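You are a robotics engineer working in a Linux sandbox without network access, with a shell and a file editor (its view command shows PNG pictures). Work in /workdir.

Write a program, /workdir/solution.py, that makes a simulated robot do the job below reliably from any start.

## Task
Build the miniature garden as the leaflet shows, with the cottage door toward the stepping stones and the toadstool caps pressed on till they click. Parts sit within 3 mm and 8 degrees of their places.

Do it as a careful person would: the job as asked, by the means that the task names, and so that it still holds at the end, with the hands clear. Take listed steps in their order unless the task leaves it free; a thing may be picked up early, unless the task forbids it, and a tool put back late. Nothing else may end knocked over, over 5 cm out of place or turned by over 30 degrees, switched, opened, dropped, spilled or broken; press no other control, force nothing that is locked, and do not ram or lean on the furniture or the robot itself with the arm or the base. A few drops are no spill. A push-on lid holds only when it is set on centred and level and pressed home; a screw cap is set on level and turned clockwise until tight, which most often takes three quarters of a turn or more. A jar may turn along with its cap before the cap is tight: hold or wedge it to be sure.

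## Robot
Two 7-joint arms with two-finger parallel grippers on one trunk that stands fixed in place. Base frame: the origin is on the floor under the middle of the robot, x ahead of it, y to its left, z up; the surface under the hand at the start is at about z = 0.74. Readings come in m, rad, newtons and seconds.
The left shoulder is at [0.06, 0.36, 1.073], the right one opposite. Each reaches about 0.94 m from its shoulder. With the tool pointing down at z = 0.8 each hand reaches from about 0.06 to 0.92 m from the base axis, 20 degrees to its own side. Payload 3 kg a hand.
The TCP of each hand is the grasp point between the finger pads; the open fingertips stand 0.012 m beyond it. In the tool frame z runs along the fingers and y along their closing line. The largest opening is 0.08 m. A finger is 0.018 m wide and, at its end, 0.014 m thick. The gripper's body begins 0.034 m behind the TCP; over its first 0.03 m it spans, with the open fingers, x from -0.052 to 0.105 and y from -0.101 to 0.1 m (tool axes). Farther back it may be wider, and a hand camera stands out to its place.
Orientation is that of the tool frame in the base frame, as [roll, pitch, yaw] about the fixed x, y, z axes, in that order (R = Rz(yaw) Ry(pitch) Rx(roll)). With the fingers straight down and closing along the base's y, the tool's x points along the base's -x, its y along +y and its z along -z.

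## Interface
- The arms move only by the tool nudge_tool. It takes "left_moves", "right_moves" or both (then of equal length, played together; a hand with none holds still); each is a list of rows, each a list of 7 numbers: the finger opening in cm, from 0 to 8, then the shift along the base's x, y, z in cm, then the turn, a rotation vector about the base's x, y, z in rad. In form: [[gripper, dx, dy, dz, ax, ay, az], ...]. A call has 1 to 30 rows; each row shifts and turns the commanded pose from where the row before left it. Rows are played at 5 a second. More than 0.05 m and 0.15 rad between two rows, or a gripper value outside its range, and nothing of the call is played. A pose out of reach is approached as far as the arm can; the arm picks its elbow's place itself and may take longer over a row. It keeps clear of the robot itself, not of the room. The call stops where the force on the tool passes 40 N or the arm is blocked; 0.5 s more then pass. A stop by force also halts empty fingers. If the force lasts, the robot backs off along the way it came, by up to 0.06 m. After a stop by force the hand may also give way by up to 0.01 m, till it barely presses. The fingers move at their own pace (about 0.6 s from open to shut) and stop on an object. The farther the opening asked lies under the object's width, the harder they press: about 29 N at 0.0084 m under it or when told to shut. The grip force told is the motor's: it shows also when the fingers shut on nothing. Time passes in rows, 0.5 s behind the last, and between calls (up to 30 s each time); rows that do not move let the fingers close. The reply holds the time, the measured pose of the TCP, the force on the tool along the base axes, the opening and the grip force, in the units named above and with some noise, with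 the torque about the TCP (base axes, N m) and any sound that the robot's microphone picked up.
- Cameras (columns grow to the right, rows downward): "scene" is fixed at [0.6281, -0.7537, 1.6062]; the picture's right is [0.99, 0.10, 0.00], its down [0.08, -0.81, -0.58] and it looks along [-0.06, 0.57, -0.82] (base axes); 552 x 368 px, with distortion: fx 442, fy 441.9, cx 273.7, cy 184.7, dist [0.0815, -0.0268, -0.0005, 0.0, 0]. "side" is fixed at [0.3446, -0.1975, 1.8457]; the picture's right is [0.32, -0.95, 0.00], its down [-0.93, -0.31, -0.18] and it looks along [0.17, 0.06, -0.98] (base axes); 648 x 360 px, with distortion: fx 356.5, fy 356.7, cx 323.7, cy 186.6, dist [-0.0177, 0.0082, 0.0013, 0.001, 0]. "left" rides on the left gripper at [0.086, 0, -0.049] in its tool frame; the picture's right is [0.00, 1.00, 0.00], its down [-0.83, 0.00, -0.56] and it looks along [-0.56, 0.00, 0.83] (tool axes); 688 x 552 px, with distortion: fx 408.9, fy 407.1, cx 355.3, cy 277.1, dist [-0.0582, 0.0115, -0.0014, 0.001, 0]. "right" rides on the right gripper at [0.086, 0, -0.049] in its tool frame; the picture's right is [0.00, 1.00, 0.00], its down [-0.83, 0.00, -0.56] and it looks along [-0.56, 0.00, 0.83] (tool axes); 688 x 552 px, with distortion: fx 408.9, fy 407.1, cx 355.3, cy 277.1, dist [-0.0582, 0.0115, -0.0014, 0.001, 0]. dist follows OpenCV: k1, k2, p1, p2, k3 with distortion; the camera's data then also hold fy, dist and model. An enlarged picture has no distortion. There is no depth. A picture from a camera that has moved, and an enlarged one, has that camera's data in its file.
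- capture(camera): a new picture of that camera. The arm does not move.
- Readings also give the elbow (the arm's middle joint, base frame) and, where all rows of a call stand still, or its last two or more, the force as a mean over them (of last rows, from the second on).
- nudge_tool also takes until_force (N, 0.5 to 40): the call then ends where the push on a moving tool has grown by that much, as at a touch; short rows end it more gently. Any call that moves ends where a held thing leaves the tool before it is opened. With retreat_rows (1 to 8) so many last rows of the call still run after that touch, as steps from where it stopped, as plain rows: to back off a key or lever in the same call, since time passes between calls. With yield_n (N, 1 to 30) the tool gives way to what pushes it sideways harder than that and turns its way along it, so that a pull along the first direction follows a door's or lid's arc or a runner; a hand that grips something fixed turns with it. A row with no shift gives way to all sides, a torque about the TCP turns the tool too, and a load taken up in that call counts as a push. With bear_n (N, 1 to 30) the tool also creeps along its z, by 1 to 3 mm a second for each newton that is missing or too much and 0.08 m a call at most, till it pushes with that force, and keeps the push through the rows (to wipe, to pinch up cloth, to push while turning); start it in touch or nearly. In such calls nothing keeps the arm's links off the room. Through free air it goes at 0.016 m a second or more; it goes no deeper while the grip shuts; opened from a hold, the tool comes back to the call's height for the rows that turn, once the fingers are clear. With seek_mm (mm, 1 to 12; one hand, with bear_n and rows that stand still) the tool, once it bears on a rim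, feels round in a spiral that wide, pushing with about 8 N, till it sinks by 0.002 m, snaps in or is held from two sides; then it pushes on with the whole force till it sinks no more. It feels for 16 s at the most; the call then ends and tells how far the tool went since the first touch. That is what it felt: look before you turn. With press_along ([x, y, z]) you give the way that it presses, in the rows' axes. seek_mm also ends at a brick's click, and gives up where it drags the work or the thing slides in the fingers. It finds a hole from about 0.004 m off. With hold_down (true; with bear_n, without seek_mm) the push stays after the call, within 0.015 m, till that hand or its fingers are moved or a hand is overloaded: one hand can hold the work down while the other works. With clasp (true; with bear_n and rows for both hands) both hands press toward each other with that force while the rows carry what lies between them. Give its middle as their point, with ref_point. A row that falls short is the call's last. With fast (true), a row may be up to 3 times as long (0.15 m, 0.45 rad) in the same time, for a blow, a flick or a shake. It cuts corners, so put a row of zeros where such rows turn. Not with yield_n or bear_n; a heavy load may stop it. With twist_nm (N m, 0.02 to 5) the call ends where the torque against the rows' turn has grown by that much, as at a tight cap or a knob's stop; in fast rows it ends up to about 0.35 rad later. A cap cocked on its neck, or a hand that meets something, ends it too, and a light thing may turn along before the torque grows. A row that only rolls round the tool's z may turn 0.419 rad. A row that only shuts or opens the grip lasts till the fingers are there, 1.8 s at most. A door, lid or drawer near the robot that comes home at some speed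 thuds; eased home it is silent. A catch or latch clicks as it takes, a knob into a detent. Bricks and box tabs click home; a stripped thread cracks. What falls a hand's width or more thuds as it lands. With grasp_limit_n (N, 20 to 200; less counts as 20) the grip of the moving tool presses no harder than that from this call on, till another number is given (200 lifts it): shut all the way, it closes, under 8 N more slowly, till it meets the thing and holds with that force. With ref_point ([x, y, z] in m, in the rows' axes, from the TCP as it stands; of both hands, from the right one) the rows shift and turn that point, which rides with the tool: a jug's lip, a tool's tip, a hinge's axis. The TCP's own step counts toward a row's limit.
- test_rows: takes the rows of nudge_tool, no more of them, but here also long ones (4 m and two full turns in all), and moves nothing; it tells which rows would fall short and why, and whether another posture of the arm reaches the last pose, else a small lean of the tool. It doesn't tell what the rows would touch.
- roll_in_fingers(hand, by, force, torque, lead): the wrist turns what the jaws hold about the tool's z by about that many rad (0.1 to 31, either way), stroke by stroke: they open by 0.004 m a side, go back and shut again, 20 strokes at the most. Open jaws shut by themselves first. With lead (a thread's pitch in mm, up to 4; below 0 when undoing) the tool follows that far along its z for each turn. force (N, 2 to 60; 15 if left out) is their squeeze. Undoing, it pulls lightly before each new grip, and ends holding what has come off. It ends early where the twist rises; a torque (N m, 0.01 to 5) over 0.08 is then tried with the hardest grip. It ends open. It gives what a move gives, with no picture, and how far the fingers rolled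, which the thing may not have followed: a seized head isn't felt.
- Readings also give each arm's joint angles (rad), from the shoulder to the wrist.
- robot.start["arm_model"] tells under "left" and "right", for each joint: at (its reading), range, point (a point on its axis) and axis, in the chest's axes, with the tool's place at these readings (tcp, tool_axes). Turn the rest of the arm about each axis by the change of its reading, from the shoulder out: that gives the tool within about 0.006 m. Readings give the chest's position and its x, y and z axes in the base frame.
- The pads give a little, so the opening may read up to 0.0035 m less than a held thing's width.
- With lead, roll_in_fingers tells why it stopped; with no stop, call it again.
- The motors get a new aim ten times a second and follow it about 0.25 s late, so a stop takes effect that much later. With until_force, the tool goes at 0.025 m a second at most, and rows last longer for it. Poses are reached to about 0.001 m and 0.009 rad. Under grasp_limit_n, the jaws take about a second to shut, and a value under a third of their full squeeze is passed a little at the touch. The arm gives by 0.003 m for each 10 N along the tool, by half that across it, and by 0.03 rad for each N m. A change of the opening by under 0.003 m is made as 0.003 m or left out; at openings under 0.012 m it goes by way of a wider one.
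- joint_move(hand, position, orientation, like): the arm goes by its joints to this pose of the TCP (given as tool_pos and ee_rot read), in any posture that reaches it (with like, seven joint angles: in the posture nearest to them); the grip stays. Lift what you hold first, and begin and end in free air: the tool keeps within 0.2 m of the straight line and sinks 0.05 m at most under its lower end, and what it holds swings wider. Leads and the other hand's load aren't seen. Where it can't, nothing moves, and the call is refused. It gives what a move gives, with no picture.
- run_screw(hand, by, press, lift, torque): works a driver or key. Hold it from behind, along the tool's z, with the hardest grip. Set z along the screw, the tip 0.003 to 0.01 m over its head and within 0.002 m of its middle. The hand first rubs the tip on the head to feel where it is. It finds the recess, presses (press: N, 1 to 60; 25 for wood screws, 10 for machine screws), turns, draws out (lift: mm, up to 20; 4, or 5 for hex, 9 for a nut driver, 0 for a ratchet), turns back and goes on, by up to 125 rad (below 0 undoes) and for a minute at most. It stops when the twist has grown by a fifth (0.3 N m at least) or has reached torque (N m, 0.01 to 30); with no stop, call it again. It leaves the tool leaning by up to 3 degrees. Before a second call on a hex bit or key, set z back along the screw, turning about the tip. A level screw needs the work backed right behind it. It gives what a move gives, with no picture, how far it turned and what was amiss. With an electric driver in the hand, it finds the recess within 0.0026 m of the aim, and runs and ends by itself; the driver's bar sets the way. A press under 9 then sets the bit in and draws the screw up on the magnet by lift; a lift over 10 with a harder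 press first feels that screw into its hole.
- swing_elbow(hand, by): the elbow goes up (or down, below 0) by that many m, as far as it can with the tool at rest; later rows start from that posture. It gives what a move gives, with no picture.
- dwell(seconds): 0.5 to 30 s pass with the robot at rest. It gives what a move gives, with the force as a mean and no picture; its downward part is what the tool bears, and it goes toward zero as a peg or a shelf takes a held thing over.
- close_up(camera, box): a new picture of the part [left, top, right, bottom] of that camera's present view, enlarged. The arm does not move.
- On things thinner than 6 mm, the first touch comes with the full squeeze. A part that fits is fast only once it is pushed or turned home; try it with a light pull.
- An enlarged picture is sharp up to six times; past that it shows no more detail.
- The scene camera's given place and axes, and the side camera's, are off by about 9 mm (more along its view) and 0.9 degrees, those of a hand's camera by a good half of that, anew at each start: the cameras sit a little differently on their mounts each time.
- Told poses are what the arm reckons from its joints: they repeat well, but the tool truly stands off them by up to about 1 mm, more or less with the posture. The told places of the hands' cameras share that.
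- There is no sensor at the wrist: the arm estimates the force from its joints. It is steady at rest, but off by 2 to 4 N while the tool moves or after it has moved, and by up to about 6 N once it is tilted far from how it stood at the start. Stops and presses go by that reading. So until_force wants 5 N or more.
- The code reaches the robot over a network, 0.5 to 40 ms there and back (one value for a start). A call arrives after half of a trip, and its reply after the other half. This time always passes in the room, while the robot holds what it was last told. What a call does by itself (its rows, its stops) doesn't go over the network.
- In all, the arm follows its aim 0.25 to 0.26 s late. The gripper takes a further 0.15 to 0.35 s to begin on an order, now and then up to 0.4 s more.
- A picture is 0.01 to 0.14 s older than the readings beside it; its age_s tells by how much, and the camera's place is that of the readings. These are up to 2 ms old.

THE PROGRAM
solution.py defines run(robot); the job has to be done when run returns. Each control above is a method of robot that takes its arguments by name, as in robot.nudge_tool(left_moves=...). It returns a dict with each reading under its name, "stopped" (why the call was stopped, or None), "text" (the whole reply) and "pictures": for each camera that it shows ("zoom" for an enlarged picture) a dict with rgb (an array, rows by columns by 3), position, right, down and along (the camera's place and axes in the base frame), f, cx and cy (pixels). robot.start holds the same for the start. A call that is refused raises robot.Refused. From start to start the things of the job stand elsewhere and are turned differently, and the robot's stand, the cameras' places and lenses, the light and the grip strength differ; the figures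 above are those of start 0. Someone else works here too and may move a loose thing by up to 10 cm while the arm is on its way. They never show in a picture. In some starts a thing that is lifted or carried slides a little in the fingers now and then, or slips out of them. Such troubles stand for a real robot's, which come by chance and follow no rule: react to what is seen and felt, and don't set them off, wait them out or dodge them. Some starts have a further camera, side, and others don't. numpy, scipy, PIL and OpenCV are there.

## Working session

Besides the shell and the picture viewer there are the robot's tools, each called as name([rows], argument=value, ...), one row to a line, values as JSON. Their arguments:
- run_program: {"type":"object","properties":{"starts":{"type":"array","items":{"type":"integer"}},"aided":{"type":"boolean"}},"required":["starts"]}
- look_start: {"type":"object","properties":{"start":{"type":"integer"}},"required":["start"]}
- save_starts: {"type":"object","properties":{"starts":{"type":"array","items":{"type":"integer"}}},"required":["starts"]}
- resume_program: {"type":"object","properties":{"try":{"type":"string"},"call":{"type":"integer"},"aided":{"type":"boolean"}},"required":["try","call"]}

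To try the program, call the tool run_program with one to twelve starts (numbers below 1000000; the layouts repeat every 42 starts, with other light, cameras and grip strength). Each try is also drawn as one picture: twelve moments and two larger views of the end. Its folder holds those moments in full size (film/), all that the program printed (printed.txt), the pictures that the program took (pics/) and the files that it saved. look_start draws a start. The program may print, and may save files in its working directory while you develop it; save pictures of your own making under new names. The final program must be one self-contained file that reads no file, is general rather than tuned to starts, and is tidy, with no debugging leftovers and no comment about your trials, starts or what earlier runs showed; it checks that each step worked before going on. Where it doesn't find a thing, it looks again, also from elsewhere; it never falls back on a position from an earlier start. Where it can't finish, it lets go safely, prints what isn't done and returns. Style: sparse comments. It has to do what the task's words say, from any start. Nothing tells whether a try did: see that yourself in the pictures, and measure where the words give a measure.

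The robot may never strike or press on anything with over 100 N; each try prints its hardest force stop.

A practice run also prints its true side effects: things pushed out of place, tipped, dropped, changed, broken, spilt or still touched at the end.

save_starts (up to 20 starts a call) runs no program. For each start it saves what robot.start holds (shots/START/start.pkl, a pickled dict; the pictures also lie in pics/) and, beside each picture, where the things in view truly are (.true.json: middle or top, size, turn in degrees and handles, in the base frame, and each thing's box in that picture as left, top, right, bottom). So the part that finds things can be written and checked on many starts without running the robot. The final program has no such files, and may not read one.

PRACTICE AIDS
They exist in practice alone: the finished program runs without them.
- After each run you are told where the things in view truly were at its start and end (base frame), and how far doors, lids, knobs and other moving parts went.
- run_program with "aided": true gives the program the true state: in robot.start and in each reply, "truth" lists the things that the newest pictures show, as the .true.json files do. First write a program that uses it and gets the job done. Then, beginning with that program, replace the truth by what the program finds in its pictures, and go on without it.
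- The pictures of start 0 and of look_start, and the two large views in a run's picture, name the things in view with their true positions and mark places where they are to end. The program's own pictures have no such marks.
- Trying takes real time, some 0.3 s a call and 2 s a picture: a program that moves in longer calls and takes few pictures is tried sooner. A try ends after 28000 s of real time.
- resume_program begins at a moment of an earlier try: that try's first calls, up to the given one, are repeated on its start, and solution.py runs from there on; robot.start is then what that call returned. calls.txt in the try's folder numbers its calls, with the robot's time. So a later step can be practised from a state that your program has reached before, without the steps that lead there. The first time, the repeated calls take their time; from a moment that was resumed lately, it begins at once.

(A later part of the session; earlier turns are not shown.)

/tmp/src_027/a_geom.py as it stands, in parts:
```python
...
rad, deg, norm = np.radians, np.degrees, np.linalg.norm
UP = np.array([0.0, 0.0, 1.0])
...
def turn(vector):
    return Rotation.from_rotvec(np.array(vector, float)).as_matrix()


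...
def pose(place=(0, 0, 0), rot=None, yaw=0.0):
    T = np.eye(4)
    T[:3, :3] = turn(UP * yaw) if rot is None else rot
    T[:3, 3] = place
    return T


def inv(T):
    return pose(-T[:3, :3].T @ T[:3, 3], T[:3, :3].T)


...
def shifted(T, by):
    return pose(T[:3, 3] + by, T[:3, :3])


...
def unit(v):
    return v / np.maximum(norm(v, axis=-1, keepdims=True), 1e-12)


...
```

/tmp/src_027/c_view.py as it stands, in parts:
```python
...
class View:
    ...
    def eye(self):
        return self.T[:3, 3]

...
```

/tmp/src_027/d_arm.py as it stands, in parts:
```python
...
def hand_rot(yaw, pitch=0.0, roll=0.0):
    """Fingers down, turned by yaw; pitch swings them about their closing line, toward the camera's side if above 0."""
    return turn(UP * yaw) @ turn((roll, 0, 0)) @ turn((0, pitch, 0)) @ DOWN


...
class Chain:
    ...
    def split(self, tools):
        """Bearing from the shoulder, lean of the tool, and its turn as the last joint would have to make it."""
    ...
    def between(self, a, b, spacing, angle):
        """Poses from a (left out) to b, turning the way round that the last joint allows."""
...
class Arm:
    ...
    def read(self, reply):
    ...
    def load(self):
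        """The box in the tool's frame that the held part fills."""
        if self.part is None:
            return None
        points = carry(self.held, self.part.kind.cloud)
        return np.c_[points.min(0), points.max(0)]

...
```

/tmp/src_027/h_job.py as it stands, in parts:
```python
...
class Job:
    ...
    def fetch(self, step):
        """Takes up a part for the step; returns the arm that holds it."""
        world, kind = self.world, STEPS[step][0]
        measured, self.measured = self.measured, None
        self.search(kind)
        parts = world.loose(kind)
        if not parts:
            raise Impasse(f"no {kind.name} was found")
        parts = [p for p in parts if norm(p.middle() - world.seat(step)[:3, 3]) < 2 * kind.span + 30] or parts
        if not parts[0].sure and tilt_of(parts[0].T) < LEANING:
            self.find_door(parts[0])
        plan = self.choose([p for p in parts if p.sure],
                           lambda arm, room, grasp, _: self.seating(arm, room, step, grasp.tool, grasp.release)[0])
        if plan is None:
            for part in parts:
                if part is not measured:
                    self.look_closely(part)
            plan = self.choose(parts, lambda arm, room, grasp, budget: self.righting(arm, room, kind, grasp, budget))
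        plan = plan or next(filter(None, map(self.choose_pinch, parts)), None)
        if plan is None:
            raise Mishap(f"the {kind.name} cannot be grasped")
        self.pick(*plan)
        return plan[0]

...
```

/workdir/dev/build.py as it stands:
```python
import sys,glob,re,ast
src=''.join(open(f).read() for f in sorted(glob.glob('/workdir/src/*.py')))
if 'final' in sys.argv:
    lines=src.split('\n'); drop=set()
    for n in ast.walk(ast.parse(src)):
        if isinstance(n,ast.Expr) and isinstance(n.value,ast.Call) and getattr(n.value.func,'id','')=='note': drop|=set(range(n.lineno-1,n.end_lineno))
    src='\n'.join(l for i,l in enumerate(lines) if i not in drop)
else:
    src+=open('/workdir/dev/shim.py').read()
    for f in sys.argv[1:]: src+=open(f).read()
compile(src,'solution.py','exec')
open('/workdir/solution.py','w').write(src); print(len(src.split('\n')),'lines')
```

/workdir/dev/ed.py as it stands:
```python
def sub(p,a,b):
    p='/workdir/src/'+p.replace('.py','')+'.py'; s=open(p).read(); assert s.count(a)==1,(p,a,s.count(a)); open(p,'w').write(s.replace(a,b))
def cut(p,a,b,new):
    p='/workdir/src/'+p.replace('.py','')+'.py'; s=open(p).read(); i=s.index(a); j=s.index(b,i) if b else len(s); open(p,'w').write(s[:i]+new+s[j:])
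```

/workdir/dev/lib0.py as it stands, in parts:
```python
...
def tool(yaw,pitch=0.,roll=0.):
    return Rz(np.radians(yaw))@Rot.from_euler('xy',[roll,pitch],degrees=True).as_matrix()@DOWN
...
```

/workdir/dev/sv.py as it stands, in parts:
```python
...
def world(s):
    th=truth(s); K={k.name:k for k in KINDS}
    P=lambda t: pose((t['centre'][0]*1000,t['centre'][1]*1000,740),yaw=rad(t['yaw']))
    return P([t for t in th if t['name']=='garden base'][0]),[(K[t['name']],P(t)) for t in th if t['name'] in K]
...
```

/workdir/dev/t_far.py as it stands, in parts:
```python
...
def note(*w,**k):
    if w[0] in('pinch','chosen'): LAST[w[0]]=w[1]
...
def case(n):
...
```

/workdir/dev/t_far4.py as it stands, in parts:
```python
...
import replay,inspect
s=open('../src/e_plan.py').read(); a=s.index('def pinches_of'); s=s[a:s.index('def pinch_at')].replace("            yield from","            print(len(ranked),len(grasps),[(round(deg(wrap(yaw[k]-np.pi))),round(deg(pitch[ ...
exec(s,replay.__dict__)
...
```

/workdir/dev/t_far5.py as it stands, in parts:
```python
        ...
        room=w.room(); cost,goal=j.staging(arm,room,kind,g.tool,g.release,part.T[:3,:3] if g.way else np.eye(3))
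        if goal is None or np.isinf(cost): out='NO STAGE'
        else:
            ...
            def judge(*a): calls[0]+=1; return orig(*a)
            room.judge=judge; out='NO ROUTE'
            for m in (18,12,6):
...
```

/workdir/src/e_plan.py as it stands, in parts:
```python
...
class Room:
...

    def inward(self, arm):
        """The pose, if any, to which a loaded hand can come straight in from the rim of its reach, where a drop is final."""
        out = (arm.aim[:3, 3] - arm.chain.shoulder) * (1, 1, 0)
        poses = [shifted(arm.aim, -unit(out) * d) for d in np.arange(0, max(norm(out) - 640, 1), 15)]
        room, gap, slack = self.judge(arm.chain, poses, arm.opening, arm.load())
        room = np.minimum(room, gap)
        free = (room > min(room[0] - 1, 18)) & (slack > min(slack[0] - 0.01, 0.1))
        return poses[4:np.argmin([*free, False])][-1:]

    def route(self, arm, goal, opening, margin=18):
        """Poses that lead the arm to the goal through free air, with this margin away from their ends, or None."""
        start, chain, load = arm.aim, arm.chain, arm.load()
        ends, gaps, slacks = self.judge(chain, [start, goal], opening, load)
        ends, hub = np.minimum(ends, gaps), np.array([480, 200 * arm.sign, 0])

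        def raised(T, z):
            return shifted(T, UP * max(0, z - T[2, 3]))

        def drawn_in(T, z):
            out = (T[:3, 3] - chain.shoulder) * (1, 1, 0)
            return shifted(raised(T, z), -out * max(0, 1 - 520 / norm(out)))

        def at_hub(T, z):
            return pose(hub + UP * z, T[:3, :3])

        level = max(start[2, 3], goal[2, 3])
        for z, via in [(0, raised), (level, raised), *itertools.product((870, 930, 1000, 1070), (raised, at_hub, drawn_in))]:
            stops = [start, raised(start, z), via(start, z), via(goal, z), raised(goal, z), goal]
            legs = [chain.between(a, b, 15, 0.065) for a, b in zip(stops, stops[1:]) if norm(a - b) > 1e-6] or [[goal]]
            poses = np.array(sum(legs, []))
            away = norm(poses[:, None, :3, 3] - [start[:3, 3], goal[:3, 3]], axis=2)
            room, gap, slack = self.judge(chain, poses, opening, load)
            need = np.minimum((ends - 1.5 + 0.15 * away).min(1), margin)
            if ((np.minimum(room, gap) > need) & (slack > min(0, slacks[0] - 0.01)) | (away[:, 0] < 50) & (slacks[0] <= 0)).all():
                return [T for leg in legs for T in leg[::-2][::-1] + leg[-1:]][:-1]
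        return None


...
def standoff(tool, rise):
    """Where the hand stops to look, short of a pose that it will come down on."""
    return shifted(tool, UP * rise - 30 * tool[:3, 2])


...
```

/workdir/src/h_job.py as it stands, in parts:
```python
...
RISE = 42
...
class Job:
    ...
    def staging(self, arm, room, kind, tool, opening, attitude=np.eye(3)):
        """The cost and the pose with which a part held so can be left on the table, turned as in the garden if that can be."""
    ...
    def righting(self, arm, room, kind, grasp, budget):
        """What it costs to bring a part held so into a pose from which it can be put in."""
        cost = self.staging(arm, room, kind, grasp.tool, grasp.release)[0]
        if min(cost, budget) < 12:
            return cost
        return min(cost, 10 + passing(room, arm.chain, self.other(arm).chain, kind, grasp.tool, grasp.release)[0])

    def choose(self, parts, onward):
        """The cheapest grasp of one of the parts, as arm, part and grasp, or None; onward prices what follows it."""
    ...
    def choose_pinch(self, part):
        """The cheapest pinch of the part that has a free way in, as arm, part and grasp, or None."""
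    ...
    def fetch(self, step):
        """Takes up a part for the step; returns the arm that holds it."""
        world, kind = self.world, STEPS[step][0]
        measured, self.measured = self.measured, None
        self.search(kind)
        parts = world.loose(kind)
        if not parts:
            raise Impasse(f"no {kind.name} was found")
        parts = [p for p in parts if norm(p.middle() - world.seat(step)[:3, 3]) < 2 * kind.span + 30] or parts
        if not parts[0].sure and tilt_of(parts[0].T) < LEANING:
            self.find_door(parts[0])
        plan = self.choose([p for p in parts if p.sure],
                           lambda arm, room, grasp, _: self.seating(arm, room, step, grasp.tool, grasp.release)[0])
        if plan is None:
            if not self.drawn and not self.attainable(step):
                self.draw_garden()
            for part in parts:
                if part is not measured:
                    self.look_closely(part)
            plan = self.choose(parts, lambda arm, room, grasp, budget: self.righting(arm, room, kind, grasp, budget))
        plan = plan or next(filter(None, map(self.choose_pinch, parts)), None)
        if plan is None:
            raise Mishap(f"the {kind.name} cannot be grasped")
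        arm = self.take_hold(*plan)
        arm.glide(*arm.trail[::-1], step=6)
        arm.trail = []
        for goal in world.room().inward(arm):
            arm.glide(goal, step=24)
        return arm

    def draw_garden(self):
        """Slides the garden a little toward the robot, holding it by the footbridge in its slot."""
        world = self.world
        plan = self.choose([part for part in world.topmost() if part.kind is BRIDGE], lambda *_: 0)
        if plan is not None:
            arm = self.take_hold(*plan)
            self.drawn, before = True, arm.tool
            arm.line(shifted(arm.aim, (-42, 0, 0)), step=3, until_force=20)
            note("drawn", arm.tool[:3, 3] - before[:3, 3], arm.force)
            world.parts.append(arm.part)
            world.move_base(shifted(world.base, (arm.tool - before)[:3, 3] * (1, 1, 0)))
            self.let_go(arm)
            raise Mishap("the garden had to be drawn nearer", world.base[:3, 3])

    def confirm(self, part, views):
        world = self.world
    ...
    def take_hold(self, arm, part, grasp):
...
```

```bash
cd /workdir; awk '/STEP 6/,/STEP 7/' runs/030_start41/notes.txt | cut -c1-170 | head -40; awk '/STEP 8/,0' runs/030_start41/notes.txt | grep -E "chosen|pinch|STEP" | head -8 | cut -c1-170; echo; grep -B3 -A3 -E "stopped stopped" runs/030_start35/notes.txt | cut -c1-170; grep -B4 -A8 " drawn \[" runs/030_start35/notes.txt | cut -c1-170
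```

```text
161 STEP 6 footbridge
161 chosen 10.58 ('right', array([ 873.94, -295.08,  739.67]), (56, 22, -10, -11.5, 0))
163 refit footbridge [ 874.23 -295.    739.77] [0.3  0.08 0.11] [-0.    0.    0.07] 0.88
166 grip 55.0 56 [0.8 0.3 1.6] [ 0.16 -0.61 -1.09]
169 held [-0.16  0.47 -0.06] [-0.   -0.05  0.1 ] tilt 0.27 0.9
171 base [0.45 0.58 0.3 ] 0.02 0.79
172 held [ 0.02 -0.15  0.2 ] [-0.03  0.14 -0.04] tilt 0.12 0.9
173 hover1 [ 0.21 -0.1  10.34] [ 2.1 -0.3 -0.8]
174 hover [ 0.09  0.   10.23] [ 2.1 -0.2 -0.7]
175 stopped stopped in row 8 (right hand): the force on the tool changed by as much as was asked; the commanded pose now lies on the row's line, as far along as the tool 
175 down [ 0.22  0.26 -0.36] [ 2.2 -0.3  0.6] 
180 refit footbridge [835.08 -59.94 749.72] [ 0.38  0.36 -0.33] [0.02 0.05 0.03] 0.9
180 STEP 7 lamp post
200 STEP 8 picket fence
200 chosen inf None
209 pinch 0.79 ('right', np.float64(12.098969764196227), np.float64(22.098969764196227), np.float64(0.7948784970614748), array([ -0.62,  -0.92,  44.99,  -2.  ,  -2.95, 14
230 STEP 8 picket fence
230 chosen inf None
239 pinch 1.14 ('right', np.float64(12.112107511762588), np.float64(22.112107511762588), np.float64(1.1444473214485864), array([ -6.95,  24.23,  37.28, -22.41,  78.06, 12
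264 STEP 8 picket fence
264 chosen inf None

48 held [ 0.29  0.31 -0.31] [ 0.13  0.31 -0.09] tilt 0.19 0.96
49 hover1 [-0.32  0.58  9.72] [ 0.2 -0.8 -1. ]
50 hover [-0.32  0.58  9.82] [ 0.2 -0.8 -0.7]
51 stopped stopped in row 8 (left hand): the force on the tool changed by as much as was asked; the commanded pose now lies on the row's line, as far along as the tool go
51 down [ 0.08  0.28 -0.38] [-0.3  0.1  0.8] 
56 refit fir trunk [802.27 -55.6  749.23] [ 0.15  0.15 -0.36] [-0.15 -0.26 -0.  ] 0.93
56 STEP 1 cottage
--
68 held [ 0.24 -0.12 -0.43] [ 0.1  -0.02 -0.02] tilt 0.24 0.92
69 hover1 [-0.44 -0.52 10.59] [-1.2 -1.4 -1.8]
70 hover [ 0.06  0.58 10.19] [-2.1 -1.1 -2. ]
71 stopped stopped in row 8 (left hand): the force on the tool changed by as much as was asked; the commanded pose now lies on the row's line, as far along as the tool go
71 down [ 0.33  0.21 -0.31] [-1.3 -0.7 -0.1] 
76 refit cottage [728.17 -51.19 749.4 ] [-0.77 -0.08 -0.61] [-0.01  0.72 -0.04] 0.96
76 STEP 2 lower fir tier
--
127 refit fir top [877.63 -69.24 740.34] [0.32 0.16 0.42] [0.   0.   0.29] 0.91
130 grip 36.2 38.0 [-0.3  0.8  1.4] [ 0.75 -0.69  0.1 ]
132 stage 0.01 [510. -20. 740.] 0.0
133 stopped stopped in row 11 (right hand): the held thing left the tool; the commanded pose is now the measured one [ 0.   0.2 -0.2] 0.0
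133 MISHAP the right arm was stopped: stopped in row 11 (right hand): the held thing left the tool; the commanded pose is now the measured one
141 lawn [708. -11. 740.] 180.0 0.77
141 base [-0.58  0.02 -0.04] 0.07 0.86
--
167 swing [-0.09  0.57  0.62  2.2   0.13  0.48 -1.74] [ 0.54  0.48  0.01  2.16  0.7   0.6  -2.12]
170 hover1 [ 0.22  0.36 26.76] [-0.5  1.  -0.3]
171 hover [-0.26 -0.85 27.  ] [-0.8  1.4 -0.4]
172 stopped stopped in row 17 (right hand): the force on the tool changed by as much as was asked; the commanded pose now lies on the row's line, as far along as the tool
172 down [ 1.55 -0.04 -1.46] [ 0.3 -0.9  0.8] 
182 lawn [705. -11. 740.] 180.0 0.55
182 lawn [705. -11. 740.] 180.0 0.46
--
203 stage 0.01 [510. -20. 740.] 0.0
206 hover1 [-0.38 -0.66 26.3 ] [-1.9 -3.3  1. ]
207 hover [ 0.32  0.34 26.3 ] [-1.5 -3.6  0.7]
208 stopped stopped in row 16 (left hand): the force on the tool changed by as much as was asked; the commanded pose now lies on the row's line, as far along as the tool 
208 down [ 1.23 -0.65  0.  ] [-1.3 -2.6  1.3] 
218 lawn [705. -11. 740.] 180.0 0.53
218 lawn [708. -11. 740.] 180.0 0.56
--
239 refit chimney [616.35 155.23 739.6 ] [-0.58 -0.22 -0.19] [ 0.   -0.    0.42] 0.91
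242 grip 13.4 14 [ 0.4 -0.1 -0.6] [ 0.37  0.22 -0.5 ]
246 held [0.13 0.11 0.63] [-0.08  0.76  0.04] tilt 0.76 0.9
247 stopped stopped in row 7 (right hand): the held thing left the tool; the commanded pose is now the measured one [0.5 0.5 1. ] 0.0
247 MISHAP the right arm was stopped: stopped in row 7 (right hand): the held thing left the tool; the commanded pose is now the measured one
255 lawn [708. -11. 740.] 180.0 0.75
255 base [-0.02 -0.03  0.2 ] -0.02 0.84
--
279 stage 0.06 [510.    10.   745.24] 86.45
281 hover1 [-0.51 -0.47 26.68] [ 0.9 -1.1 -1.1]
282 hover [ 0.09  0.13 26.58] [ 0.6 -1.2 -1. ]
283 stopped stopped in row 16 (right hand): the force on the tool changed by as much as was asked; the commanded pose now lies on the row's line, as far along as the tool
283 down [ 1.43  0.83 -1.02] [ 1.1 -0.6  1.4] thud
293 lawn [708. -11. 740.] 180.0 0.61
293 base [ 0.18  0.06 -0.52] 0.12 0.87
--
306 held [0.22 0.09 0.05] [-0.04 -1.84  0.07] tilt 1.93 0.89
307 hover1 [-0.22  0.63 18.93] [-2.6  1.  -3.2]
308 hover [-0.05 -0.77 19.01] [-2.4  0.3 -3.6]
309 stopped stopped in row 12 (left hand): the force on the tool changed by as much as was asked; the commanded pose now lies on the row's line, as far along as the tool 
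309 down [ 0.35 -0.47 -0.39] [-2.2  1.   0.6] 
314 refit chimney [729.36 -51.82 808.95] [ 0.51 -0.18 -0.01] [-1.23  0.09 -0.13] 0.82
314 STEP 6 footbridge
--
326 held [-1.09  0.27 -0.69] [-0.15 -3.1  -0.  ] tilt 3.13 0.92
327 hover1 [ 0.02  0.38 10.29] [ 0.4 -1.1 -0.5]
328 hover [ 0.02  0.28 10.49] [ 0.4 -1.2 -0.6]
329 stopped stopped in row 8 (left hand): the force on the tool changed by as much as was asked; the commanded pose now lies on the row's line, as far along as the tool g
329 down [ 0.19 -0.37 -0.01] [-1.5 -2.5  0.1] 
334 refit footbridge [673.33  28.67 749.52] [ 0.04 -0.14 -0.29] [0.03 1.22 0.21] 0.87
334 STEP 7 lamp post
--
401 held [ 0.21 -0.24  0.02] [0.27 0.09 0.02] tilt 0.16 0.97
402 hover1 [ 0.22  0.27 10.11] [ 0.  -1.  -1.4]
403 hover [ 0.12  0.21 10.  ] [ 0.  -1.  -1.5]
404 stopped stopped in row 8 (right hand): the force on the tool changed by as much as was asked; the commanded pose now lies on the row's line, as far along as the tool 
404 down [ 0.02 -0.29 -0.4 ] [ 1.3 -0.5  0.4] thud
409 refit picket fence [759.15  59.59 750.21] [ 0.11 -0.28 -0.17] [-0.03  0.1  -0.2 ] 0.97
409 STEP 9 picket fence
--
422 swing [ 0.09  0.84  0.74  1.76 -0.35  1.03 -2.23] [ 0.74  0.66  0.    1.76  0.27  1.01 -2.62]
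425 hover1 [-0.52 -0.06 25.85] [ 0.4 -1.5 -0.8]
426 hover [-0.42 -0.06 25.95] [ 0.4 -1.7 -0.9]
427 stopped stopped in row 17 (right hand): the force on the tool changed by as much as was asked; the commanded pose now lies on the row's line, as far along as the tool
427 down [ 0.48  0.34 -0.35] [ 0.1 -1.7 -0.2] thud
437 lawn [672.  -8. 740.] 180.0 0.45
437 lawn [366.  64. 740.] -5.0 0.29
--
447 held [-0.08  0.02 -0.11] [-0.08  0.08  0.02] tilt 0.37 0.97
448 hover1 [-0.05  0.54  9.47] [ 0.2 -0.2 -1.2]
449 hover [-0.16 -0.35  9.75] [ 0.2 -0.7 -1.3]
450 stopped stopped in row 8 (right hand): the force on the tool changed by as much as was asked; the commanded pose now lies on the row's line, as far along as the tool 
450 down [-0.06 -0.15 -0.45] [-0.4 -1.7  0. ] thud
455 refit picket fence [583.53 -78.19 750.09] [-0.05 -0.08 -0.21] [0.11 0.07 0.2 ] 0.97
455 STEP 10 toadstool stem
--
483 held [ 0.68 -0.01 -0.1 ] [ 0.12 -0.04 -0.04] tilt 0.18 0.92
484 hover1 [ 0.13  0.38 10.16] [ 0.  -0.6 -1. ]
485 hover [-0.27 -0.42 10.46] [-0.2 -1.  -0.6]
486 stopped stopped in row 8 (right hand): the force on the tool changed by as much as was asked; the commanded pose now lies on the row's line, as far along as the tool 
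486 down [-0.17  0.38 -0.54] [-0.1 -0.7 -0.2] thud
491 refit toadstool stem [615.95 -32.82 749.7 ] [-0.58  0.05 -0.24] [ 0.18 -0.05 -0.  ] 0.95
491 STEP 12 toadstool cap
--
525 held [-0.03 -0.49 -0.14] [ 0.03 -0.51  0.05] tilt 0.48 0.87
526 hover1 [ 0.03 -0.4   8.91] [-0.8  0.   0.9]
527 hover [ 0.03 -0.3   9.01] [-0.8 -0.1  0.9]
528 stopped stopped in row 8 (right hand): the force on the tool changed by as much as was asked; the commanded pose now lies on the row's line, as far along as the tool 
528 down [1.23 0.4  0.51] [-1.1 -1.3  2.7] 
529 press [0.43 0.44 0.11] [-1.5 -2.3  9.8] 
530 press [ 1.03  0.64 -1.09] [-1.1 -2.9 15.5] snap
353 chosen 1.25 ('left', array([673.37,  28.31, 749.58]), (26, 21, -20, 0, 90))
354 swing [ 0.92  0.68 -0.42  1.88  0.19  0.36  0.46] [ 0.51  0.63 -0.01  1.87 -0.41  0.38  0.87]
357 refit footbridge [672.31  28.69 749.07] [-1.06  0.38 -0.51] [ 0.05 -0.22  0.03] 0.9
360 grip 25.9 26 [-0.5  2.   1.8] [-0.25 -0.86  0.34]
361 drawn [-37.4   1.5   2. ] [11.3 -2.1  1. ]
365 MISHAP the garden had to be drawn nearer
371 lawn [675.  -8. 740.] 180.0 0.66
371 base [2.63 1.06 0.24] 1.97 0.79
389 lawn [675.  -8. 740.] 180.0 0.59
389 lawn [672.  -8. 740.] 180.0 0.63
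389 base [-0.34 -0.01  0.05] -0.02 0.79
389 base [ 0.2  -0.24 -0.47] -0.04 0.85
389 base [ 0.1   0.33 -0.15] -0.07 0.81
```

```bash
cd /workdir; sed -i 's/(-42, 0, 0)/(-47, 0, 0)/' src/h_job.py; sed -i 's/self.pick(\*plan)/self.take_hold(*plan)/' dev/x_pinch.py; cat dev/pinches.py; cd dev; for r in 021 022 024 026; do python3 pinches.py $r 2>&1 | cut -c1-200; done; cat ../runs/023_start23/printed.txt | head -4 | cut -c1-150
```

```text
from replay import *
K={k.name:k for k in KINDS}
for pre in sys.argv[1:]:
  for f in sorted(glob.glob(f'/workdir/runs/{pre}*/notes.txt')):
    run=f.split('/')[-2]; L=None; pin=None; lines=open(f).read().split('\n')
    for i,l in enumerate(lines):
        w=l.split()
        if len(w)<3: continue
        if w[1]=='pinch' and w[2]!='inf': pin=[float(x) for x in re.findall(r'float64\(([-\d\.]*)\)',l)]; side='left' if 'left' in l else 'right'
        if w[1]=='chosen' and w[2]!='inf': pin=None
        if w[1]=='refit': kind=K[l[l.index('refit')+6:l.index(' [')]]; p=np.array(re.findall(r'\[([^\]]*)\]',l)[0].split(),float)
        if w[1] in('grip','MISHAP') and pin:
            L=L or pickle.load(open(f.replace('notes.txt','log.pkl'),'rb'))[1]; r=[x for x in L[:int(w[0])] if side+'_ee_rot' in x[2]][-1][2]
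            T=pose(np.array(r[side+'_tool_pos'])*1000,Rotation.from_euler('xyz',r[side+'_ee_rot']).as_matrix()); pads=carry(T,(0,0,PAD_AHEAD))
            fw=unit(T[:3,2]*(1,1,0))
            print(run[4:],w[0],kind.name[:14].ljust(14),'h',round(pads[2]-p[2]),'short',round((p-pads)@fw),'pitch',round(deg(np.arccos(-T[2,2]))),'cam',int(np.sign(T[2,0])),'push',round((pin[1]-pin[0]-10)/2),'cost',round(pin[2],1),'|',' '.join(w[1:])[:70], '<<' if 'MISHAP' in lines[i+1] else '',lines[i+1].split()[-1] if 'MISHAP' in lines[i+1] else '')
            pin=None
start103 49 fir trunk      h 69 short 3 pitch 43 cam -1 push 25 cost 9.8 | grip 6.9 7.96 [-2.4 -0.6 4.5] [ 1.68 -0.35 3.08]  
start103 195 lamp post      h 38 short -2 pitch 33 cam 1 push 23 cost 4.6 | grip 12.6 12.63 [1.3 2.5 4.8] [-0.16 0.56 0.92]  
start103 279 picket fence   h 14 short 15 pitch 38 cam 1 push 6 cost 4.2 | grip 11.1 15.98 [-2.7 0.3 0.6] [-0.14 1.08 0.57]  
start43 88 lower fir tier h 15 short 9 pitch 39 cam 1 push 7 cost 2.5 | grip 49.7 51.51 [-0.9 1.4 0.6] [-0.66 0.66 0.13]  
start43 156 fir top        h 15 short -5 pitch 43 cam 1 push 13 cost 4.5 | grip 37.0 37.77 [-2.5 1.7 0.2] [-0.61 0.11 0.65]  
start43 328 toadstool stem h 35 short 3 pitch 34 cam -1 push 23 cost 7.4 | grip 0.0 12.68 [-1.1 1.6 0.1] [ 0.16 -0.06 0.77] << well
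start43 346 toadstool stem h 7 short 23 pitch 40 cam 1 push 9 cost 4.2 | grip 0.0 19.19 [-0.6 2.1 -1.1] [ 0.09 0.38 -0.23] << well
start84 240 picket fence   h 20 short 1 pitch 49 cam 1 push 0 cost 2.7 | grip 2.6 50.69 [-1.8 -1.7 -0.3] [ 0.63 -0.32 -0.41]  
start84 495 toadstool stem h 18 short 5 pitch 45 cam 1 push 0 cost 1.8 | grip 15.2 16.66 [0.3 0.6 0.6] [ 0.43 -1. 0.48]  
start85 96 lower fir tier h 15 short 12 pitch 38 cam 1 push 8 cost 2.9 | grip 0.0 50.21 [ 1.1 0.7 -0.5] [ 0.36 -0.89 0.42] << well
start85 154 fir top        h 15 short -6 pitch 32 cam 1 push 13 cost 3.5 | grip 36.5 37.82 [-1. -1.5 0.6] [-0.17 -0.19 0.7 ]  
start85 327 toadstool stem h 53 short 47 pitch 53 cam 1 push 0 cost 3.9 | MISHAP the toadstool stem needs another grasp  
start85 338 toadstool stem h 34 short 4 pitch 35 cam -1 push 29 cost 8.4 | grip 10.8 12.62 [ 2.3 0.6 -1.4] [ 0.06 -0.54 0.42]  
start87 50 fir trunk      h 57 short 2 pitch 43 cam -1 push 0 cost 4.4 | grip 7.2 7.94 [-1.6 -0.7 0.7] [ 0.73 0.33 -0. ]  
start87 129 lower fir tier h 17 short -14 pitch 45 cam 1 push 9 cost 3.7 | grip 42.6 47.39 [ 0.3 -1.2 3.4] [0.64 0.27 2.93]  
start87 223 chimney        h 22 short 1 pitch 35 cam 1 push 0 cost 2.0 | grip 17.1 17.04 [-1.4 -2.1 1.7] [ 0.69 -0.52 0.35]  
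start87 269 lamp post      h 57 short 4 pitch 46 cam -1 push 0 cost 3.9 | grip 14.1 14.63 [-0.4 1.4 0. ] [-0.02 -0.89 0.16]  
start89 139 fir top        h 19 short -9 pitch 35 cam 1 push 9 cost 3.3 | grip 0.0 35.36 [2.6 0.3 4.4] [ 0.53 -0.11 1.17] << well
start90 175 lamp post      h 44 short -3 pitch 35 cam -1 push 0 cost 2.7 | grip 12.5 14.55 [-0.6 1.2 0.1] [0.29 0.53 0.31]  
start91 78 cottage        h 30 short 17 pitch 49 cam 1 push 0 cost 4.2 | grip 41.0 49.07 [-2. -0.2 2.1] [-0.48 -0.49 -0.45]  
start94 51 fir trunk      h 56 short 1 pitch 41 cam 1 push 25 cost 7.2 | grip 7.2 7.98 [1.5 3.5 4.9] [ 1.48 -0.56 5.02]  
start94 118 lower fir tier h 16 short -6 pitch 41 cam 1 push 0 cost 1.5 | grip 50.4 51.47 [-0.4 3.5 -2.3] [ 0.15 -0.22 -0.19]  
start96 70 cottage        h 28 short 7 pitch 39 cam 1 push 0 cost 2.7 | grip 42.8 51.03 [ 0.1 -1.3 0.2] [-1.25 -0.35 -0.35]  
start96 135 cottage roof   h 19 short -4 pitch 40 cam 1 push 0 cost 2.7 | grip 53.6 66.01 [0.5 0. 3.5] [-0.36 -0.88 0.67]  
start96 245 footbridge     h 15 short 2 pitch 43 cam 1 push 0 cost 2.5 | grip 26.0 69.93 [-1.2 -0.1 1.1] [-0.03 0.41 0.59]  
start96 297 picket fence   h 30 short 18 pitch 51 cam 1 push 3 cost 6.1 | grip 2.8 14.71 [-0.7 -1.3 2.5] [-0.19 -1.02 0.51]  
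start96 361 toadstool stem h 24 short 7 pitch 40 cam 1 push 22 cost 6.0 | grip 13.6 15.16 [-1.2 -1.3 0.4] [-0.26 0.22 0.07]  
start96 423 toadstool cap  h 49 short 8 pitch 39 cam 1 push 15 cost 3.5 | MISHAP the toadstool cap is not where it was  
start127 256 toadstool stem h 62 short 44 pitch 51 cam 1 push 1 cost 7.8 | MISHAP the toadstool stem needs another grasp  
start127 263 toadstool stem h 31 short 7 pitch 34 cam -1 push 19 cost 20.2 | grip 11.6 12.75 [ 1.4 -1.9 1.1] [-0.67 0.75 -0.74]  
start133 75 cottage        h 25 short 8 pitch 49 cam 1 push 0 cost 4.5 | grip 39.7 54.28 [-0.1 0. 1.8] [-0.17 -0.34 0.16]  
start169 274 toadstool stem h 44 short 30 pitch 55 cam 1 push 0 cost 5.8 | MISHAP the toadstool stem needs another grasp  
start169 282 toadstool stem h 31 short 7 pitch 33 cam -1 push 18 cost 18.9 | grip 11.5 13.28 [-0.5 1.4 0.2] [-0.45 1.01 0.67]  
start43 257 toadstool stem h 56 short 46 pitch 54 cam 1 push 0 cost 5.8 | MISHAP the toadstool stem needs another grasp  
start43 264 toadstool stem h 32 short 7 pitch 36 cam -1 push 17 cost 19.1 | grip 11.1 12.79 [-2.2 1.4 1.4] [-0.07 0.14 0.18]  
start84 235 picket fence   h 21 short 1 pitch 45 cam 1 push 0 cost 3.9 | grip 3.1 49.72 [-1.4 -0.3 0.5] [ 0.32 -0.54 0.01]  
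start85 174 chimney        h 46 short 34 pitch 35 cam 1 push 0 cost 3.3 | MISHAP the chimney is not where it was  
start85 310 toadstool stem h 30 short 4 pitch 35 cam -1 push 7 cost 10.1 | grip 12.4 13.83 [ 5. -0.1 0.9] [-0.48 -0.35 -0.17]  
start91 76 cottage        h 24 short 11 pitch 48 cam 1 push 0 cost 4.7 | grip 41.3 53.55 [-1.7 1.3 1.4] [-0.21 -0.53 -0.29]  
start96 68 cottage        h 29 short 6 pitch 39 cam 1 push 0 cost 3.8 | grip 42.2 50.67 [ 0.6 -1.9 -1. ] [-0.95 -0.28 -0.43]  
Trying again: the left arm was stopped: stopped in row 16 (left hand): the held thing left the tool; the commanded pose is now the measured one.
Trying again: the right arm was stopped: stopped in row 15 (right hand): the held thing left the tool; the commanded pose is now the measured one.
Trying again: the toadstool stem cannot be grasped.
Trying again: the toadstool stem cannot be grasped.
```

```bash
cd /workdir/dev; python3 - <<'E'
from ed import sub
s=open('../src/e_plan.py').read()
a=s.index('    def inward(self, arm):'); b=s.index('    def route(self, arm, goal')
s=s[:a]+'''    def inward(self, arm, start):
        """Two poses that bring a load from the rim of the arm's reach straight in and then up, if there is room for it."""
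        out = (start[:3, 3] - arm.chain.shoulder) * (1, 1, 0)
        for veer in (0, 0.4, -0.4) if norm(out) > 760 else ():
            near = shifted(start, turn(UP * veer) @ unit(out) * (680 - norm(out)))
            above = shifted(near, UP * (arm.trail[0][2, 3] - near[2, 3]))
            poses = [start, *arm.chain.between(start, near, 15, 1), *arm.chain.between(near, above, 15, 1)]
            room, _, slack = self.judge(arm.chain, poses, arm.opening, arm.load())
            if room.min() > np.clip(room[0] - 1, 3, 12) and slack.min() > min(slack[0] - 0.01, 0.1):
                return near, above
        return None

'''+s[b:]
open('../src/e_plan.py','w').write(s)
sub('h_job','''        arm = self.take_hold(*plan)
        arm.glide(*arm.trail[::-1], step=6)
        arm.trail = []
        for goal in world.room().inward(arm):
            arm.glide(goal, step=24)
        return arm
''','''        return self.lift(self.take_hold(*plan))
''')
sub('h_job','''        return arm

    def deliver''','''        return arm

    def lift(self, arm):
        """Backs out with the part; one from far out, where a drop could take it beyond reach, is brought in early."""
        room, way = self.world.room(blind=-50), arm.trail[::-1]
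        for n, start in enumerate(way):
            inward = room.inward(arm, start)
            if inward is not None:
                break
        note("lift", n, inward and inward[0][:3, 3])
        arm.glide(*way[:n + 1], step=6)
        arm.trail = []
        if inward is not None:
            arm.glide(*inward, step=24)
        return arm

    def deliver''')
E
cat > t_far6.py <<'E'
from t_far import *
import replay
for n in eval(sys.argv[1]):
    j,part,desc=case(n); t=time.time(); kind=part.kind; how='G'; w=j.world
    plan=j.choose([part],lambda arm,room,g,b:j.righting(arm,room,kind,g,b))
    if plan is None: how='P'; plan=j.choose_pinch(part)
    out=''
    if plan:
        arm,_,g=plan; tool=part.T@g.tool; w.parts.remove(part)
        way=g.way or [UP*28, standoff(tool,RISE)[:3,3]-tool[:3,3]]
        arm.part,arm.grasp,arm.held=part,g,inv(g.tool); arm.aim=arm.tool=tool; arm.opening=g.width; arm.trail=[shifted(tool,o) for o in way[::-1]]
        G=[]
        def glide(*goals,**k): G.append([(T[:3,3]-tool[:3,3]).round().astype(int).tolist() for T in goals]); arm.aim=arm.tool=goals[-1]
        arm.glide=glide; j.lift(arm)
        room=w.room(); cost,goal=j.staging(arm,room,kind,g.tool,g.release,part.T[:3,:3] if g.way else np.eye(3))
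        if goal is None or np.isinf(cost): out='NO STAGE'
        else:
            calls=[0]; orig=room.judge
            def judge(*a): calls[0]+=1; return orig(*a)
            room.judge=judge; out='NO ROUTE'
            for m in (18,12,6):
                calls[0]=0
                if room.route(arm,standoff(goal@g.tool,25),g.width,m): out=f'm{m} v{calls[0]-2}'; break
        out+=' '+str(G).replace(' ','')
    print(desc[:40],how if plan else 'NONE',out,flush=True)
E
(timeout 560 python3 t_far6.py "[-1]+list(range(0,14))" > /tmp/a.txt 2>&1 &) ; timeout 560 python3 t_far6.py "range(14,28)" > /tmp/b.txt 2>&1; sleep 20; cat /tmp/a.txt /tmp/b.txt
```

```text
real43 P m18 v8 [[[0,0,8],[0,0,16],[-21,-98,16]]]
0 fir trunk        side  1 reach 857 lx  G m18 v0 [[[0,0,28]],[[-146,98,28],[-146,98,65]]]
1 cottage          side -1 reach 820 lx  G m18 v0 [[[0,0,28]],[[-140,-9,28],[-140,-9,68]]]
2 lower fir tier   side  1 reach 849 lx  G m18 v0 [[[0,0,28]],[[-161,-47,28],[-161,-47,70]]]
3 cottage roof     side  1 reach 824 lx  G m18 v0 [[[0,0,28],[-13,7,68]]]
4 fir top          side  1 reach 887 lx  G m18 v0 [[[0,0,28],[-19,2,65]]]
5 chimney          side -1 reach 819 lx  P m18 v0 [[[-8,-7,20]],[[-138,-5,20],[-138,-5,129]]]
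6 footbridge       side -1 reach 856 lx  G m18 v2 [[[0,0,28]],[[-164,-58,28],[-164,-58,65]]]
7 lamp post        side -1 reach 820 lx  P m18 v0 [[[-9,-15,14]],[[-140,0,14],[-140,0,92]]]
8 picket fence     side -1 reach 824 lx  G m18 v0 [[[0,0,28]],[[-142,-11,28],[-142,-11,70]]]
9 picket fence     side  1 reach 883 lx  P m18 v0 [[[-12,6,18],[-23,12,37],[-74,40,118]]]
10 toadstool stem   side  1 reach 839 lx G m18 v0 [[[0,0,28]],[[-155,-30,28],[-155,-30,70]]]
11 toadstool stem   side  1 reach 826 lx G m18 v0 [[[0,0,28]],[[-144,15,28],[-144,15,72]]]
12 toadstool cap    side -1 reach 833 lx G m18 v0 [[[0,0,28]],[[-133,-72,28],[-133,-72,70]]]
14 fir trunk        side  1 reach 863 lx G m18 v0 [[[0,0,28]],[[-182,11,28],[-182,11,68]]]
15 cottage          side  1 reach 831 lx G m18 v0 [[[0,0,28]],[[-151,4,28],[-151,4,72]]]
16 lower fir tier   side -1 reach 819 lx G m18 v0 [[[0,0,28]],[[-137,13,28],[-137,13,72]]]
17 cottage roof     side -1 reach 826 lx G m18 v1 [[[0,0,28]],[[-145,3,28],[-145,3,68]]]
18 fir top          side -1 reach 873 lx P m18 v5 [[[-11,-11,16],[-22,-22,32],[-72,-69,105]]]
19 chimney          side -1 reach 876 lx G m18 v5 [[[0,0,28],[-19,-14,61]]]
20 footbridge       side -1 reach 860 lx G m18 v5 [[[0,0,28],[-14,-5,68]]]
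21 lamp post        side -1 reach 885 lx P m18 v0 [[[-14,-5,17],[-27,-10,34],[-27,-10,134]]]
22 picket fence     side -1 reach 840 lx P m18 v1 [[[-8,-11,18]],[[-158,-16,18],[-158,-16,115]]]
23 picket fence     side -1 reach 886 lx P m18 v11 [[[-8,-7,7],[-15,-14,14],[-15,-14,114]]]
24 toadstool stem   side -1 reach 834 lx G m18 v0 [[[0,0,28]],[[-152,1,28],[-152,1,70]]]
25 toadstool stem   side -1 reach 840 lx G m18 v0 [[[0,0,28]],[[-159,-10,28],[-159,-10,70]]]
26 toadstool cap    side -1 reach 860 lx G m18 v1 [[[0,0,28],[-13,-14,65]],[[-162,-85,65],[-162,-85,65]]]
27 toadstool cap    side  1 reach 824 lx G m18 v0 [[[0,0,28]],[[-141,25,28],[-141,25,70]]]
```

```bash
cd /workdir/dev; sed -e 's/arm.glide=glide; j.lift(arm)/arm.glide=glide; R=w.room(blind=-50); o=R.judge; w.room=(lambda old: lambda blind=0,**k: R if blind<0 else old(**k))(w.room); R.judge=lambda *a:(r:=o(*a),print("   room",r[0][0].round(),r[0].min().round(),r[0].argmin(),len(r[0]),"slack",r[2][0].round(2),r[2].min().round(2),r[2].argmin()))[0]; j.lift(arm)/' t_far6.py > t_far7.py; (timeout 560 python3 t_far7.py "[-1,3,4,9]" > /tmp/a.txt 2>&1 &) ; timeout 560 python3 t_far7.py "[18,19,20,21]" > /tmp/b.txt 2>&1; sleep 10; cat /tmp/a.txt /tmp/b.txt
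```

```text
   room 6.0 -1.0 5 16 slack 0.22 -0.69 14
   room 6.0 -1.0 5 16 slack 0.22 -0.68 14
   room 6.0 -1.0 5 16 slack 0.22 -0.23 14
   room 4.0 -1.0 5 16 slack 0.25 -0.66 14
   room 4.0 -1.0 5 16 slack 0.25 -0.66 14
   room 4.0 -1.0 6 16 slack 0.25 -0.23 14
   room 34.0 -1.0 3 15 slack 0.32 -0.75 13
   room 34.0 -1.0 4 15 slack 0.32 -0.67 13
   room 34.0 -1.0 4 15 slack 0.32 -0.58 13
real43 P m18 v8 [[[0,0,8],[0,0,16],[-21,-98,16]]]
   room 9.0 -1.0 6 14 slack 0.37 -0.17 10
   room 9.0 -1.0 6 14 slack 0.37 -0.2 10
   room 9.0 -1.0 7 14 slack 0.37 -0.09 10
   room 37.0 -1.0 7 11 slack 0.36 -0.11 9
   room 37.0 -1.0 6 11 slack 0.36 -0.13 9
   room 37.0 -1.0 8 11 slack 0.36 -0.03 9
3 cottage roof     side  1 reach 824 lx  G m18 v0 [[[0,0,28],[-13,7,68]]]
   room 6.0 -1.0 2 18 slack 0.21 -1.01 14
   room 6.0 -1.0 2 18 slack 0.21 -0.37 9
   room 6.0 -1.0 2 18 slack 0.21 -0.94 14
   room 26.0 -1.0 1 15 slack 0.07 -0.91 13
   room 26.0 -1.0 1 15 slack 0.07 -0.31 8
   room 26.0 -1.0 1 15 slack 0.07 -0.86 13
4 fir top          side  1 reach 887 lx  G m18 v0 [[[0,0,28],[-19,2,65]]]
   room 16.0 -1.0 7 20 slack 0.4 -0.21 12
   room 16.0 -1.0 7 20 slack 0.4 -0.22 12
   room 16.0 -1.0 8 20 slack 0.4 -0.12 12
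   room 24.0 -1.0 7 19 slack 0.4 -0.19 12
   room 24.0 -1.0 7 19 slack 0.4 -0.2 12
   room 24.0 -1.0 9 19 slack 0.4 -0.1 12
   room 60.0 -1.0 8 10 slack 0.32 -0.03 8
   room 60.0 -1.0 7 10 slack 0.32 -0.05 8
   room 60.0 60.0 0 10 slack 0.32 0.05 8
9 picket fence     side  1 reach 883 lx  P m18 v0 [[[-12,6,18],[-23,12,37],[-74,40,118]]]
   room 47.0 -1.0 5 19 slack 0.29 -0.33 12
   room 47.0 -1.0 7 19 slack 0.29 -0.17 12
   room 47.0 -1.0 5 19 slack 0.29 -1.8 12
   room 60.0 -1.0 6 18 slack 0.33 -0.29 12
   room 60.0 -1.0 7 18 slack 0.33 -0.15 12
   room 60.0 -1.0 5 18 slack 0.33 -1.76 12
   room 60.0 -1.0 6 10 slack 0.24 -0.1 8
   room 60.0 60.0 0 10 slack 0.24 0.0 8
   room 60.0 -1.0 5 10 slack 0.24 -0.15 8
18 fir top          side -1 reach 873 lx P m18 v5 [[[-11,-11,16],[-22,-22,32],[-72,-69,105]]]
   room 22.0 -1.0 4 17 slack 0.2 -0.45 13
   room 22.0 -1.0 5 17 slack 0.2 -0.26 13
   room 22.0 -1.0 4 17 slack 0.2 -1.92 13
   room 40.0 -1.0 4 14 slack 0.25 -0.37 12
   room 40.0 -1.0 5 14 slack 0.25 -0.2 12
   room 40.0 -1.0 4 14 slack 0.25 -0.43 12
19 chimney          side -1 reach 876 lx G m18 v5 [[[0,0,28],[-19,-14,61]]]
   room 16.0 -1.0 8 16 slack 0.39 -0.18 12
   room 16.0 -1.0 10 16 slack 0.39 -0.08 12
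   room 16.0 -1.0 8 16 slack 0.39 -0.23 12
   room 37.0 -1.0 8 13 slack 0.56 -0.12 11
   room 37.0 -1.0 11 13 slack 0.56 -0.02 11
   room 37.0 -1.0 8 13 slack 0.56 -0.15 11
20 footbridge       side -1 reach 860 lx G m18 v5 [[[0,0,28],[-14,-5,68]]]
   room 33.0 -1.0 4 22 slack 0.28 -0.32 13
   room 33.0 -1.0 5 22 slack 0.28 -0.26 13
   room 33.0 -1.0 4 22 slack 0.28 -0.28 13
   room 51.0 -1.0 4 20 slack 0.21 -0.3 12
   room 51.0 -1.0 4 20 slack 0.21 -0.24 12
   room 51.0 -1.0 4 20 slack 0.21 -0.27 12
   room 60.0 -1.0 7 14 slack 0.38 -0.15 12
   room 60.0 -1.0 10 14 slack 0.38 -0.06 12
   room 60.0 -1.0 7 14 slack 0.38 -0.17 12
21 lamp post        side -1 reach 885 lx P m18 v0 [[[-14,-5,17],[-27,-10,34],[-27,-10,134]]]
```

```bash
cd /workdir/dev; python3 - <<'E'
from ed import sub
s=open('../src/e_plan.py').read()
a=s.index('    def inward(self, arm, start):'); b=s.index('    def route(self, arm, goal')
s=s[:a]+'''    def inward(self, arm, start, level):
        """The end of a free ramp that leads a hand from the rim of its reach in and up to the level, or None."""
        out = (start[:3, 3] - arm.chain.shoulder) * (1, 1, 0)
        _, (lean,), (yaw,) = arm.chain.split(start[None])
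        for veer in (0, 0.4, -0.4) if norm(out) > 760 else ():
            place = start[:3, 3] + turn(UP * veer) @ unit(out) * (680 - norm(out)) + UP * max(0, level - start[2, 3])
            poses = [start, *arm.chain.between(start, pose(place, turn(0.4 * lean) @ hand_rot(yaw)), 15, 0.065)]
            room, _, slack = self.judge(arm.chain, poses, arm.opening, arm.load())
            if room.min() > np.clip(room[0] - 1, 3, 12) and slack.min() > min(slack[0] / 2, 0.1):
                return poses[-1]
        return None

'''+s[b:]
open('../src/e_plan.py','w').write(s)
sub('h_job','room.inward(arm, start)','room.inward(arm, start, arm.aim[2, 3] + 70)')
sub('h_job','inward and inward[0][:3, 3]','inward is not None and inward[:3, 3]')
sub('h_job','arm.glide(*inward, step=24)','arm.glide(inward, step=24)')
E
(timeout 560 python3 t_far6.py "[-1]+list(range(0,14))" > /tmp/a.txt 2>&1 &) ; timeout 560 python3 t_far6.py "range(14,28)" > /tmp/b.txt 2>&1; sleep 20; cat /tmp/a.txt /tmp/b.txt | cut -c1-20,26-140
```

```text
real43 P m18 v2 [[[0,[0,0,16],[-21,-98,16]],[[-204,-71,70]]]
0 fir trunk        s1 reach 857 lx  G m18 v0 [[[0,0,28]],[[-146,98,70]]]
1 cottage          s1 reach 820 lx  G m18 v0 [[[0,0,28]],[[-140,-9,70]]]
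2 lower fir tier   s1 reach 849 lx  G m18 v0 [[[0,0,28]],[[-167,19,70]]]
3 cottage roof     s1 reach 824 lx  G m18 v0 [[[0,0,28]],[[-142,17,70]]]
4 fir top          s1 reach 887 lx  G m18 v0 [[[0,0,28]],[[-201,38,70]]]
5 chimney          s1 reach 819 lx  P m18 v0 [[[-8,-7,20]],[[-138,-5,70]]]
6 footbridge       s1 reach 856 lx  G m18 v1 [[[0,0,28]],[[-174,10,70]]]
7 lamp post        s1 reach 820 lx  P m18 v0 [[[-9,-15,14]],[[-140,0,70]]]
8 picket fence     s1 reach 824 lx  G m18 v0 [[[0,0,28]],[[-142,-11,70]]]
9 picket fence     s1 reach 883 lx  P m18 v0 [[[-12,6,18]],[[-190,13,70]]]
10 toadstool stem    1 reach 839 lx G m18 v0 [[[0,0,28]],[[-154,32,70]]]
11 toadstool stem    1 reach 826 lx G m18 v0 [[[0,0,28]],[[-144,15,70]]]
12 toadstool cap    -1 reach 833 lx G m18 v0 [[[0,0,28]],[[-151,-14,70]]]
14 fir trunk         1 reach 863 lx G m18 v0 [[[0,0,28]],[[-182,11,70]]]
15 cottage           1 reach 831 lx G m18 v0 [[[0,0,28]],[[-151,4,70]]]
16 lower fir tier   -1 reach 819 lx G m18 v0 [[[0,0,28]],[[-137,13,70]]]
17 cottage roof     -1 reach 826 lx G m18 v1 [[[0,0,28]],[[-145,3,70]]]
18 fir top          -1 reach 873 lx P m18 v5 [[[-11,-11,16],[-22,-22,32],[-72,-69,105]]]
19 chimney          -1 reach 876 lx G m18 v0 [[[0,0,28]],[[-184,-62,70]]]
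20 footbridge       -1 reach 860 lx G m18 v1 [[[0,0,28]],[[-178,-12,70]]]
21 lamp post        -1 reach 885 lx P m18 v0 [[[-14,-5,17]],[[-199,-1,70]]]
22 picket fence     -1 reach 840 lx P m18 v1 [[[-8,-11,18]],[[-158,-16,70]]]
23 picket fence     -1 reach 886 lx P m18 v5 [[[-8,-7,7]],[[-177,-92,70]]]
24 toadstool stem   -1 reach 834 lx G m18 v0 [[[0,0,28]],[[-152,1,70]]]
25 toadstool stem   -1 reach 840 lx G m18 v0 [[[0,0,28]],[[-159,-10,70]]]
26 toadstool cap    -1 reach 860 lx G m18 v2 [[[0,0,28],[-13,-14,65]]]
27 toadstool cap     1 reach 824 lx G m18 v0 [[[0,0,28]],[[-141,25,70]]]
```

```bash
cd /workdir; python3 dev/build.py final; python3 dev/lint.py; python3 dev/build.py
```

```text
2215 lines
attrs never read set()
long lines [] False []
2312 lines
```

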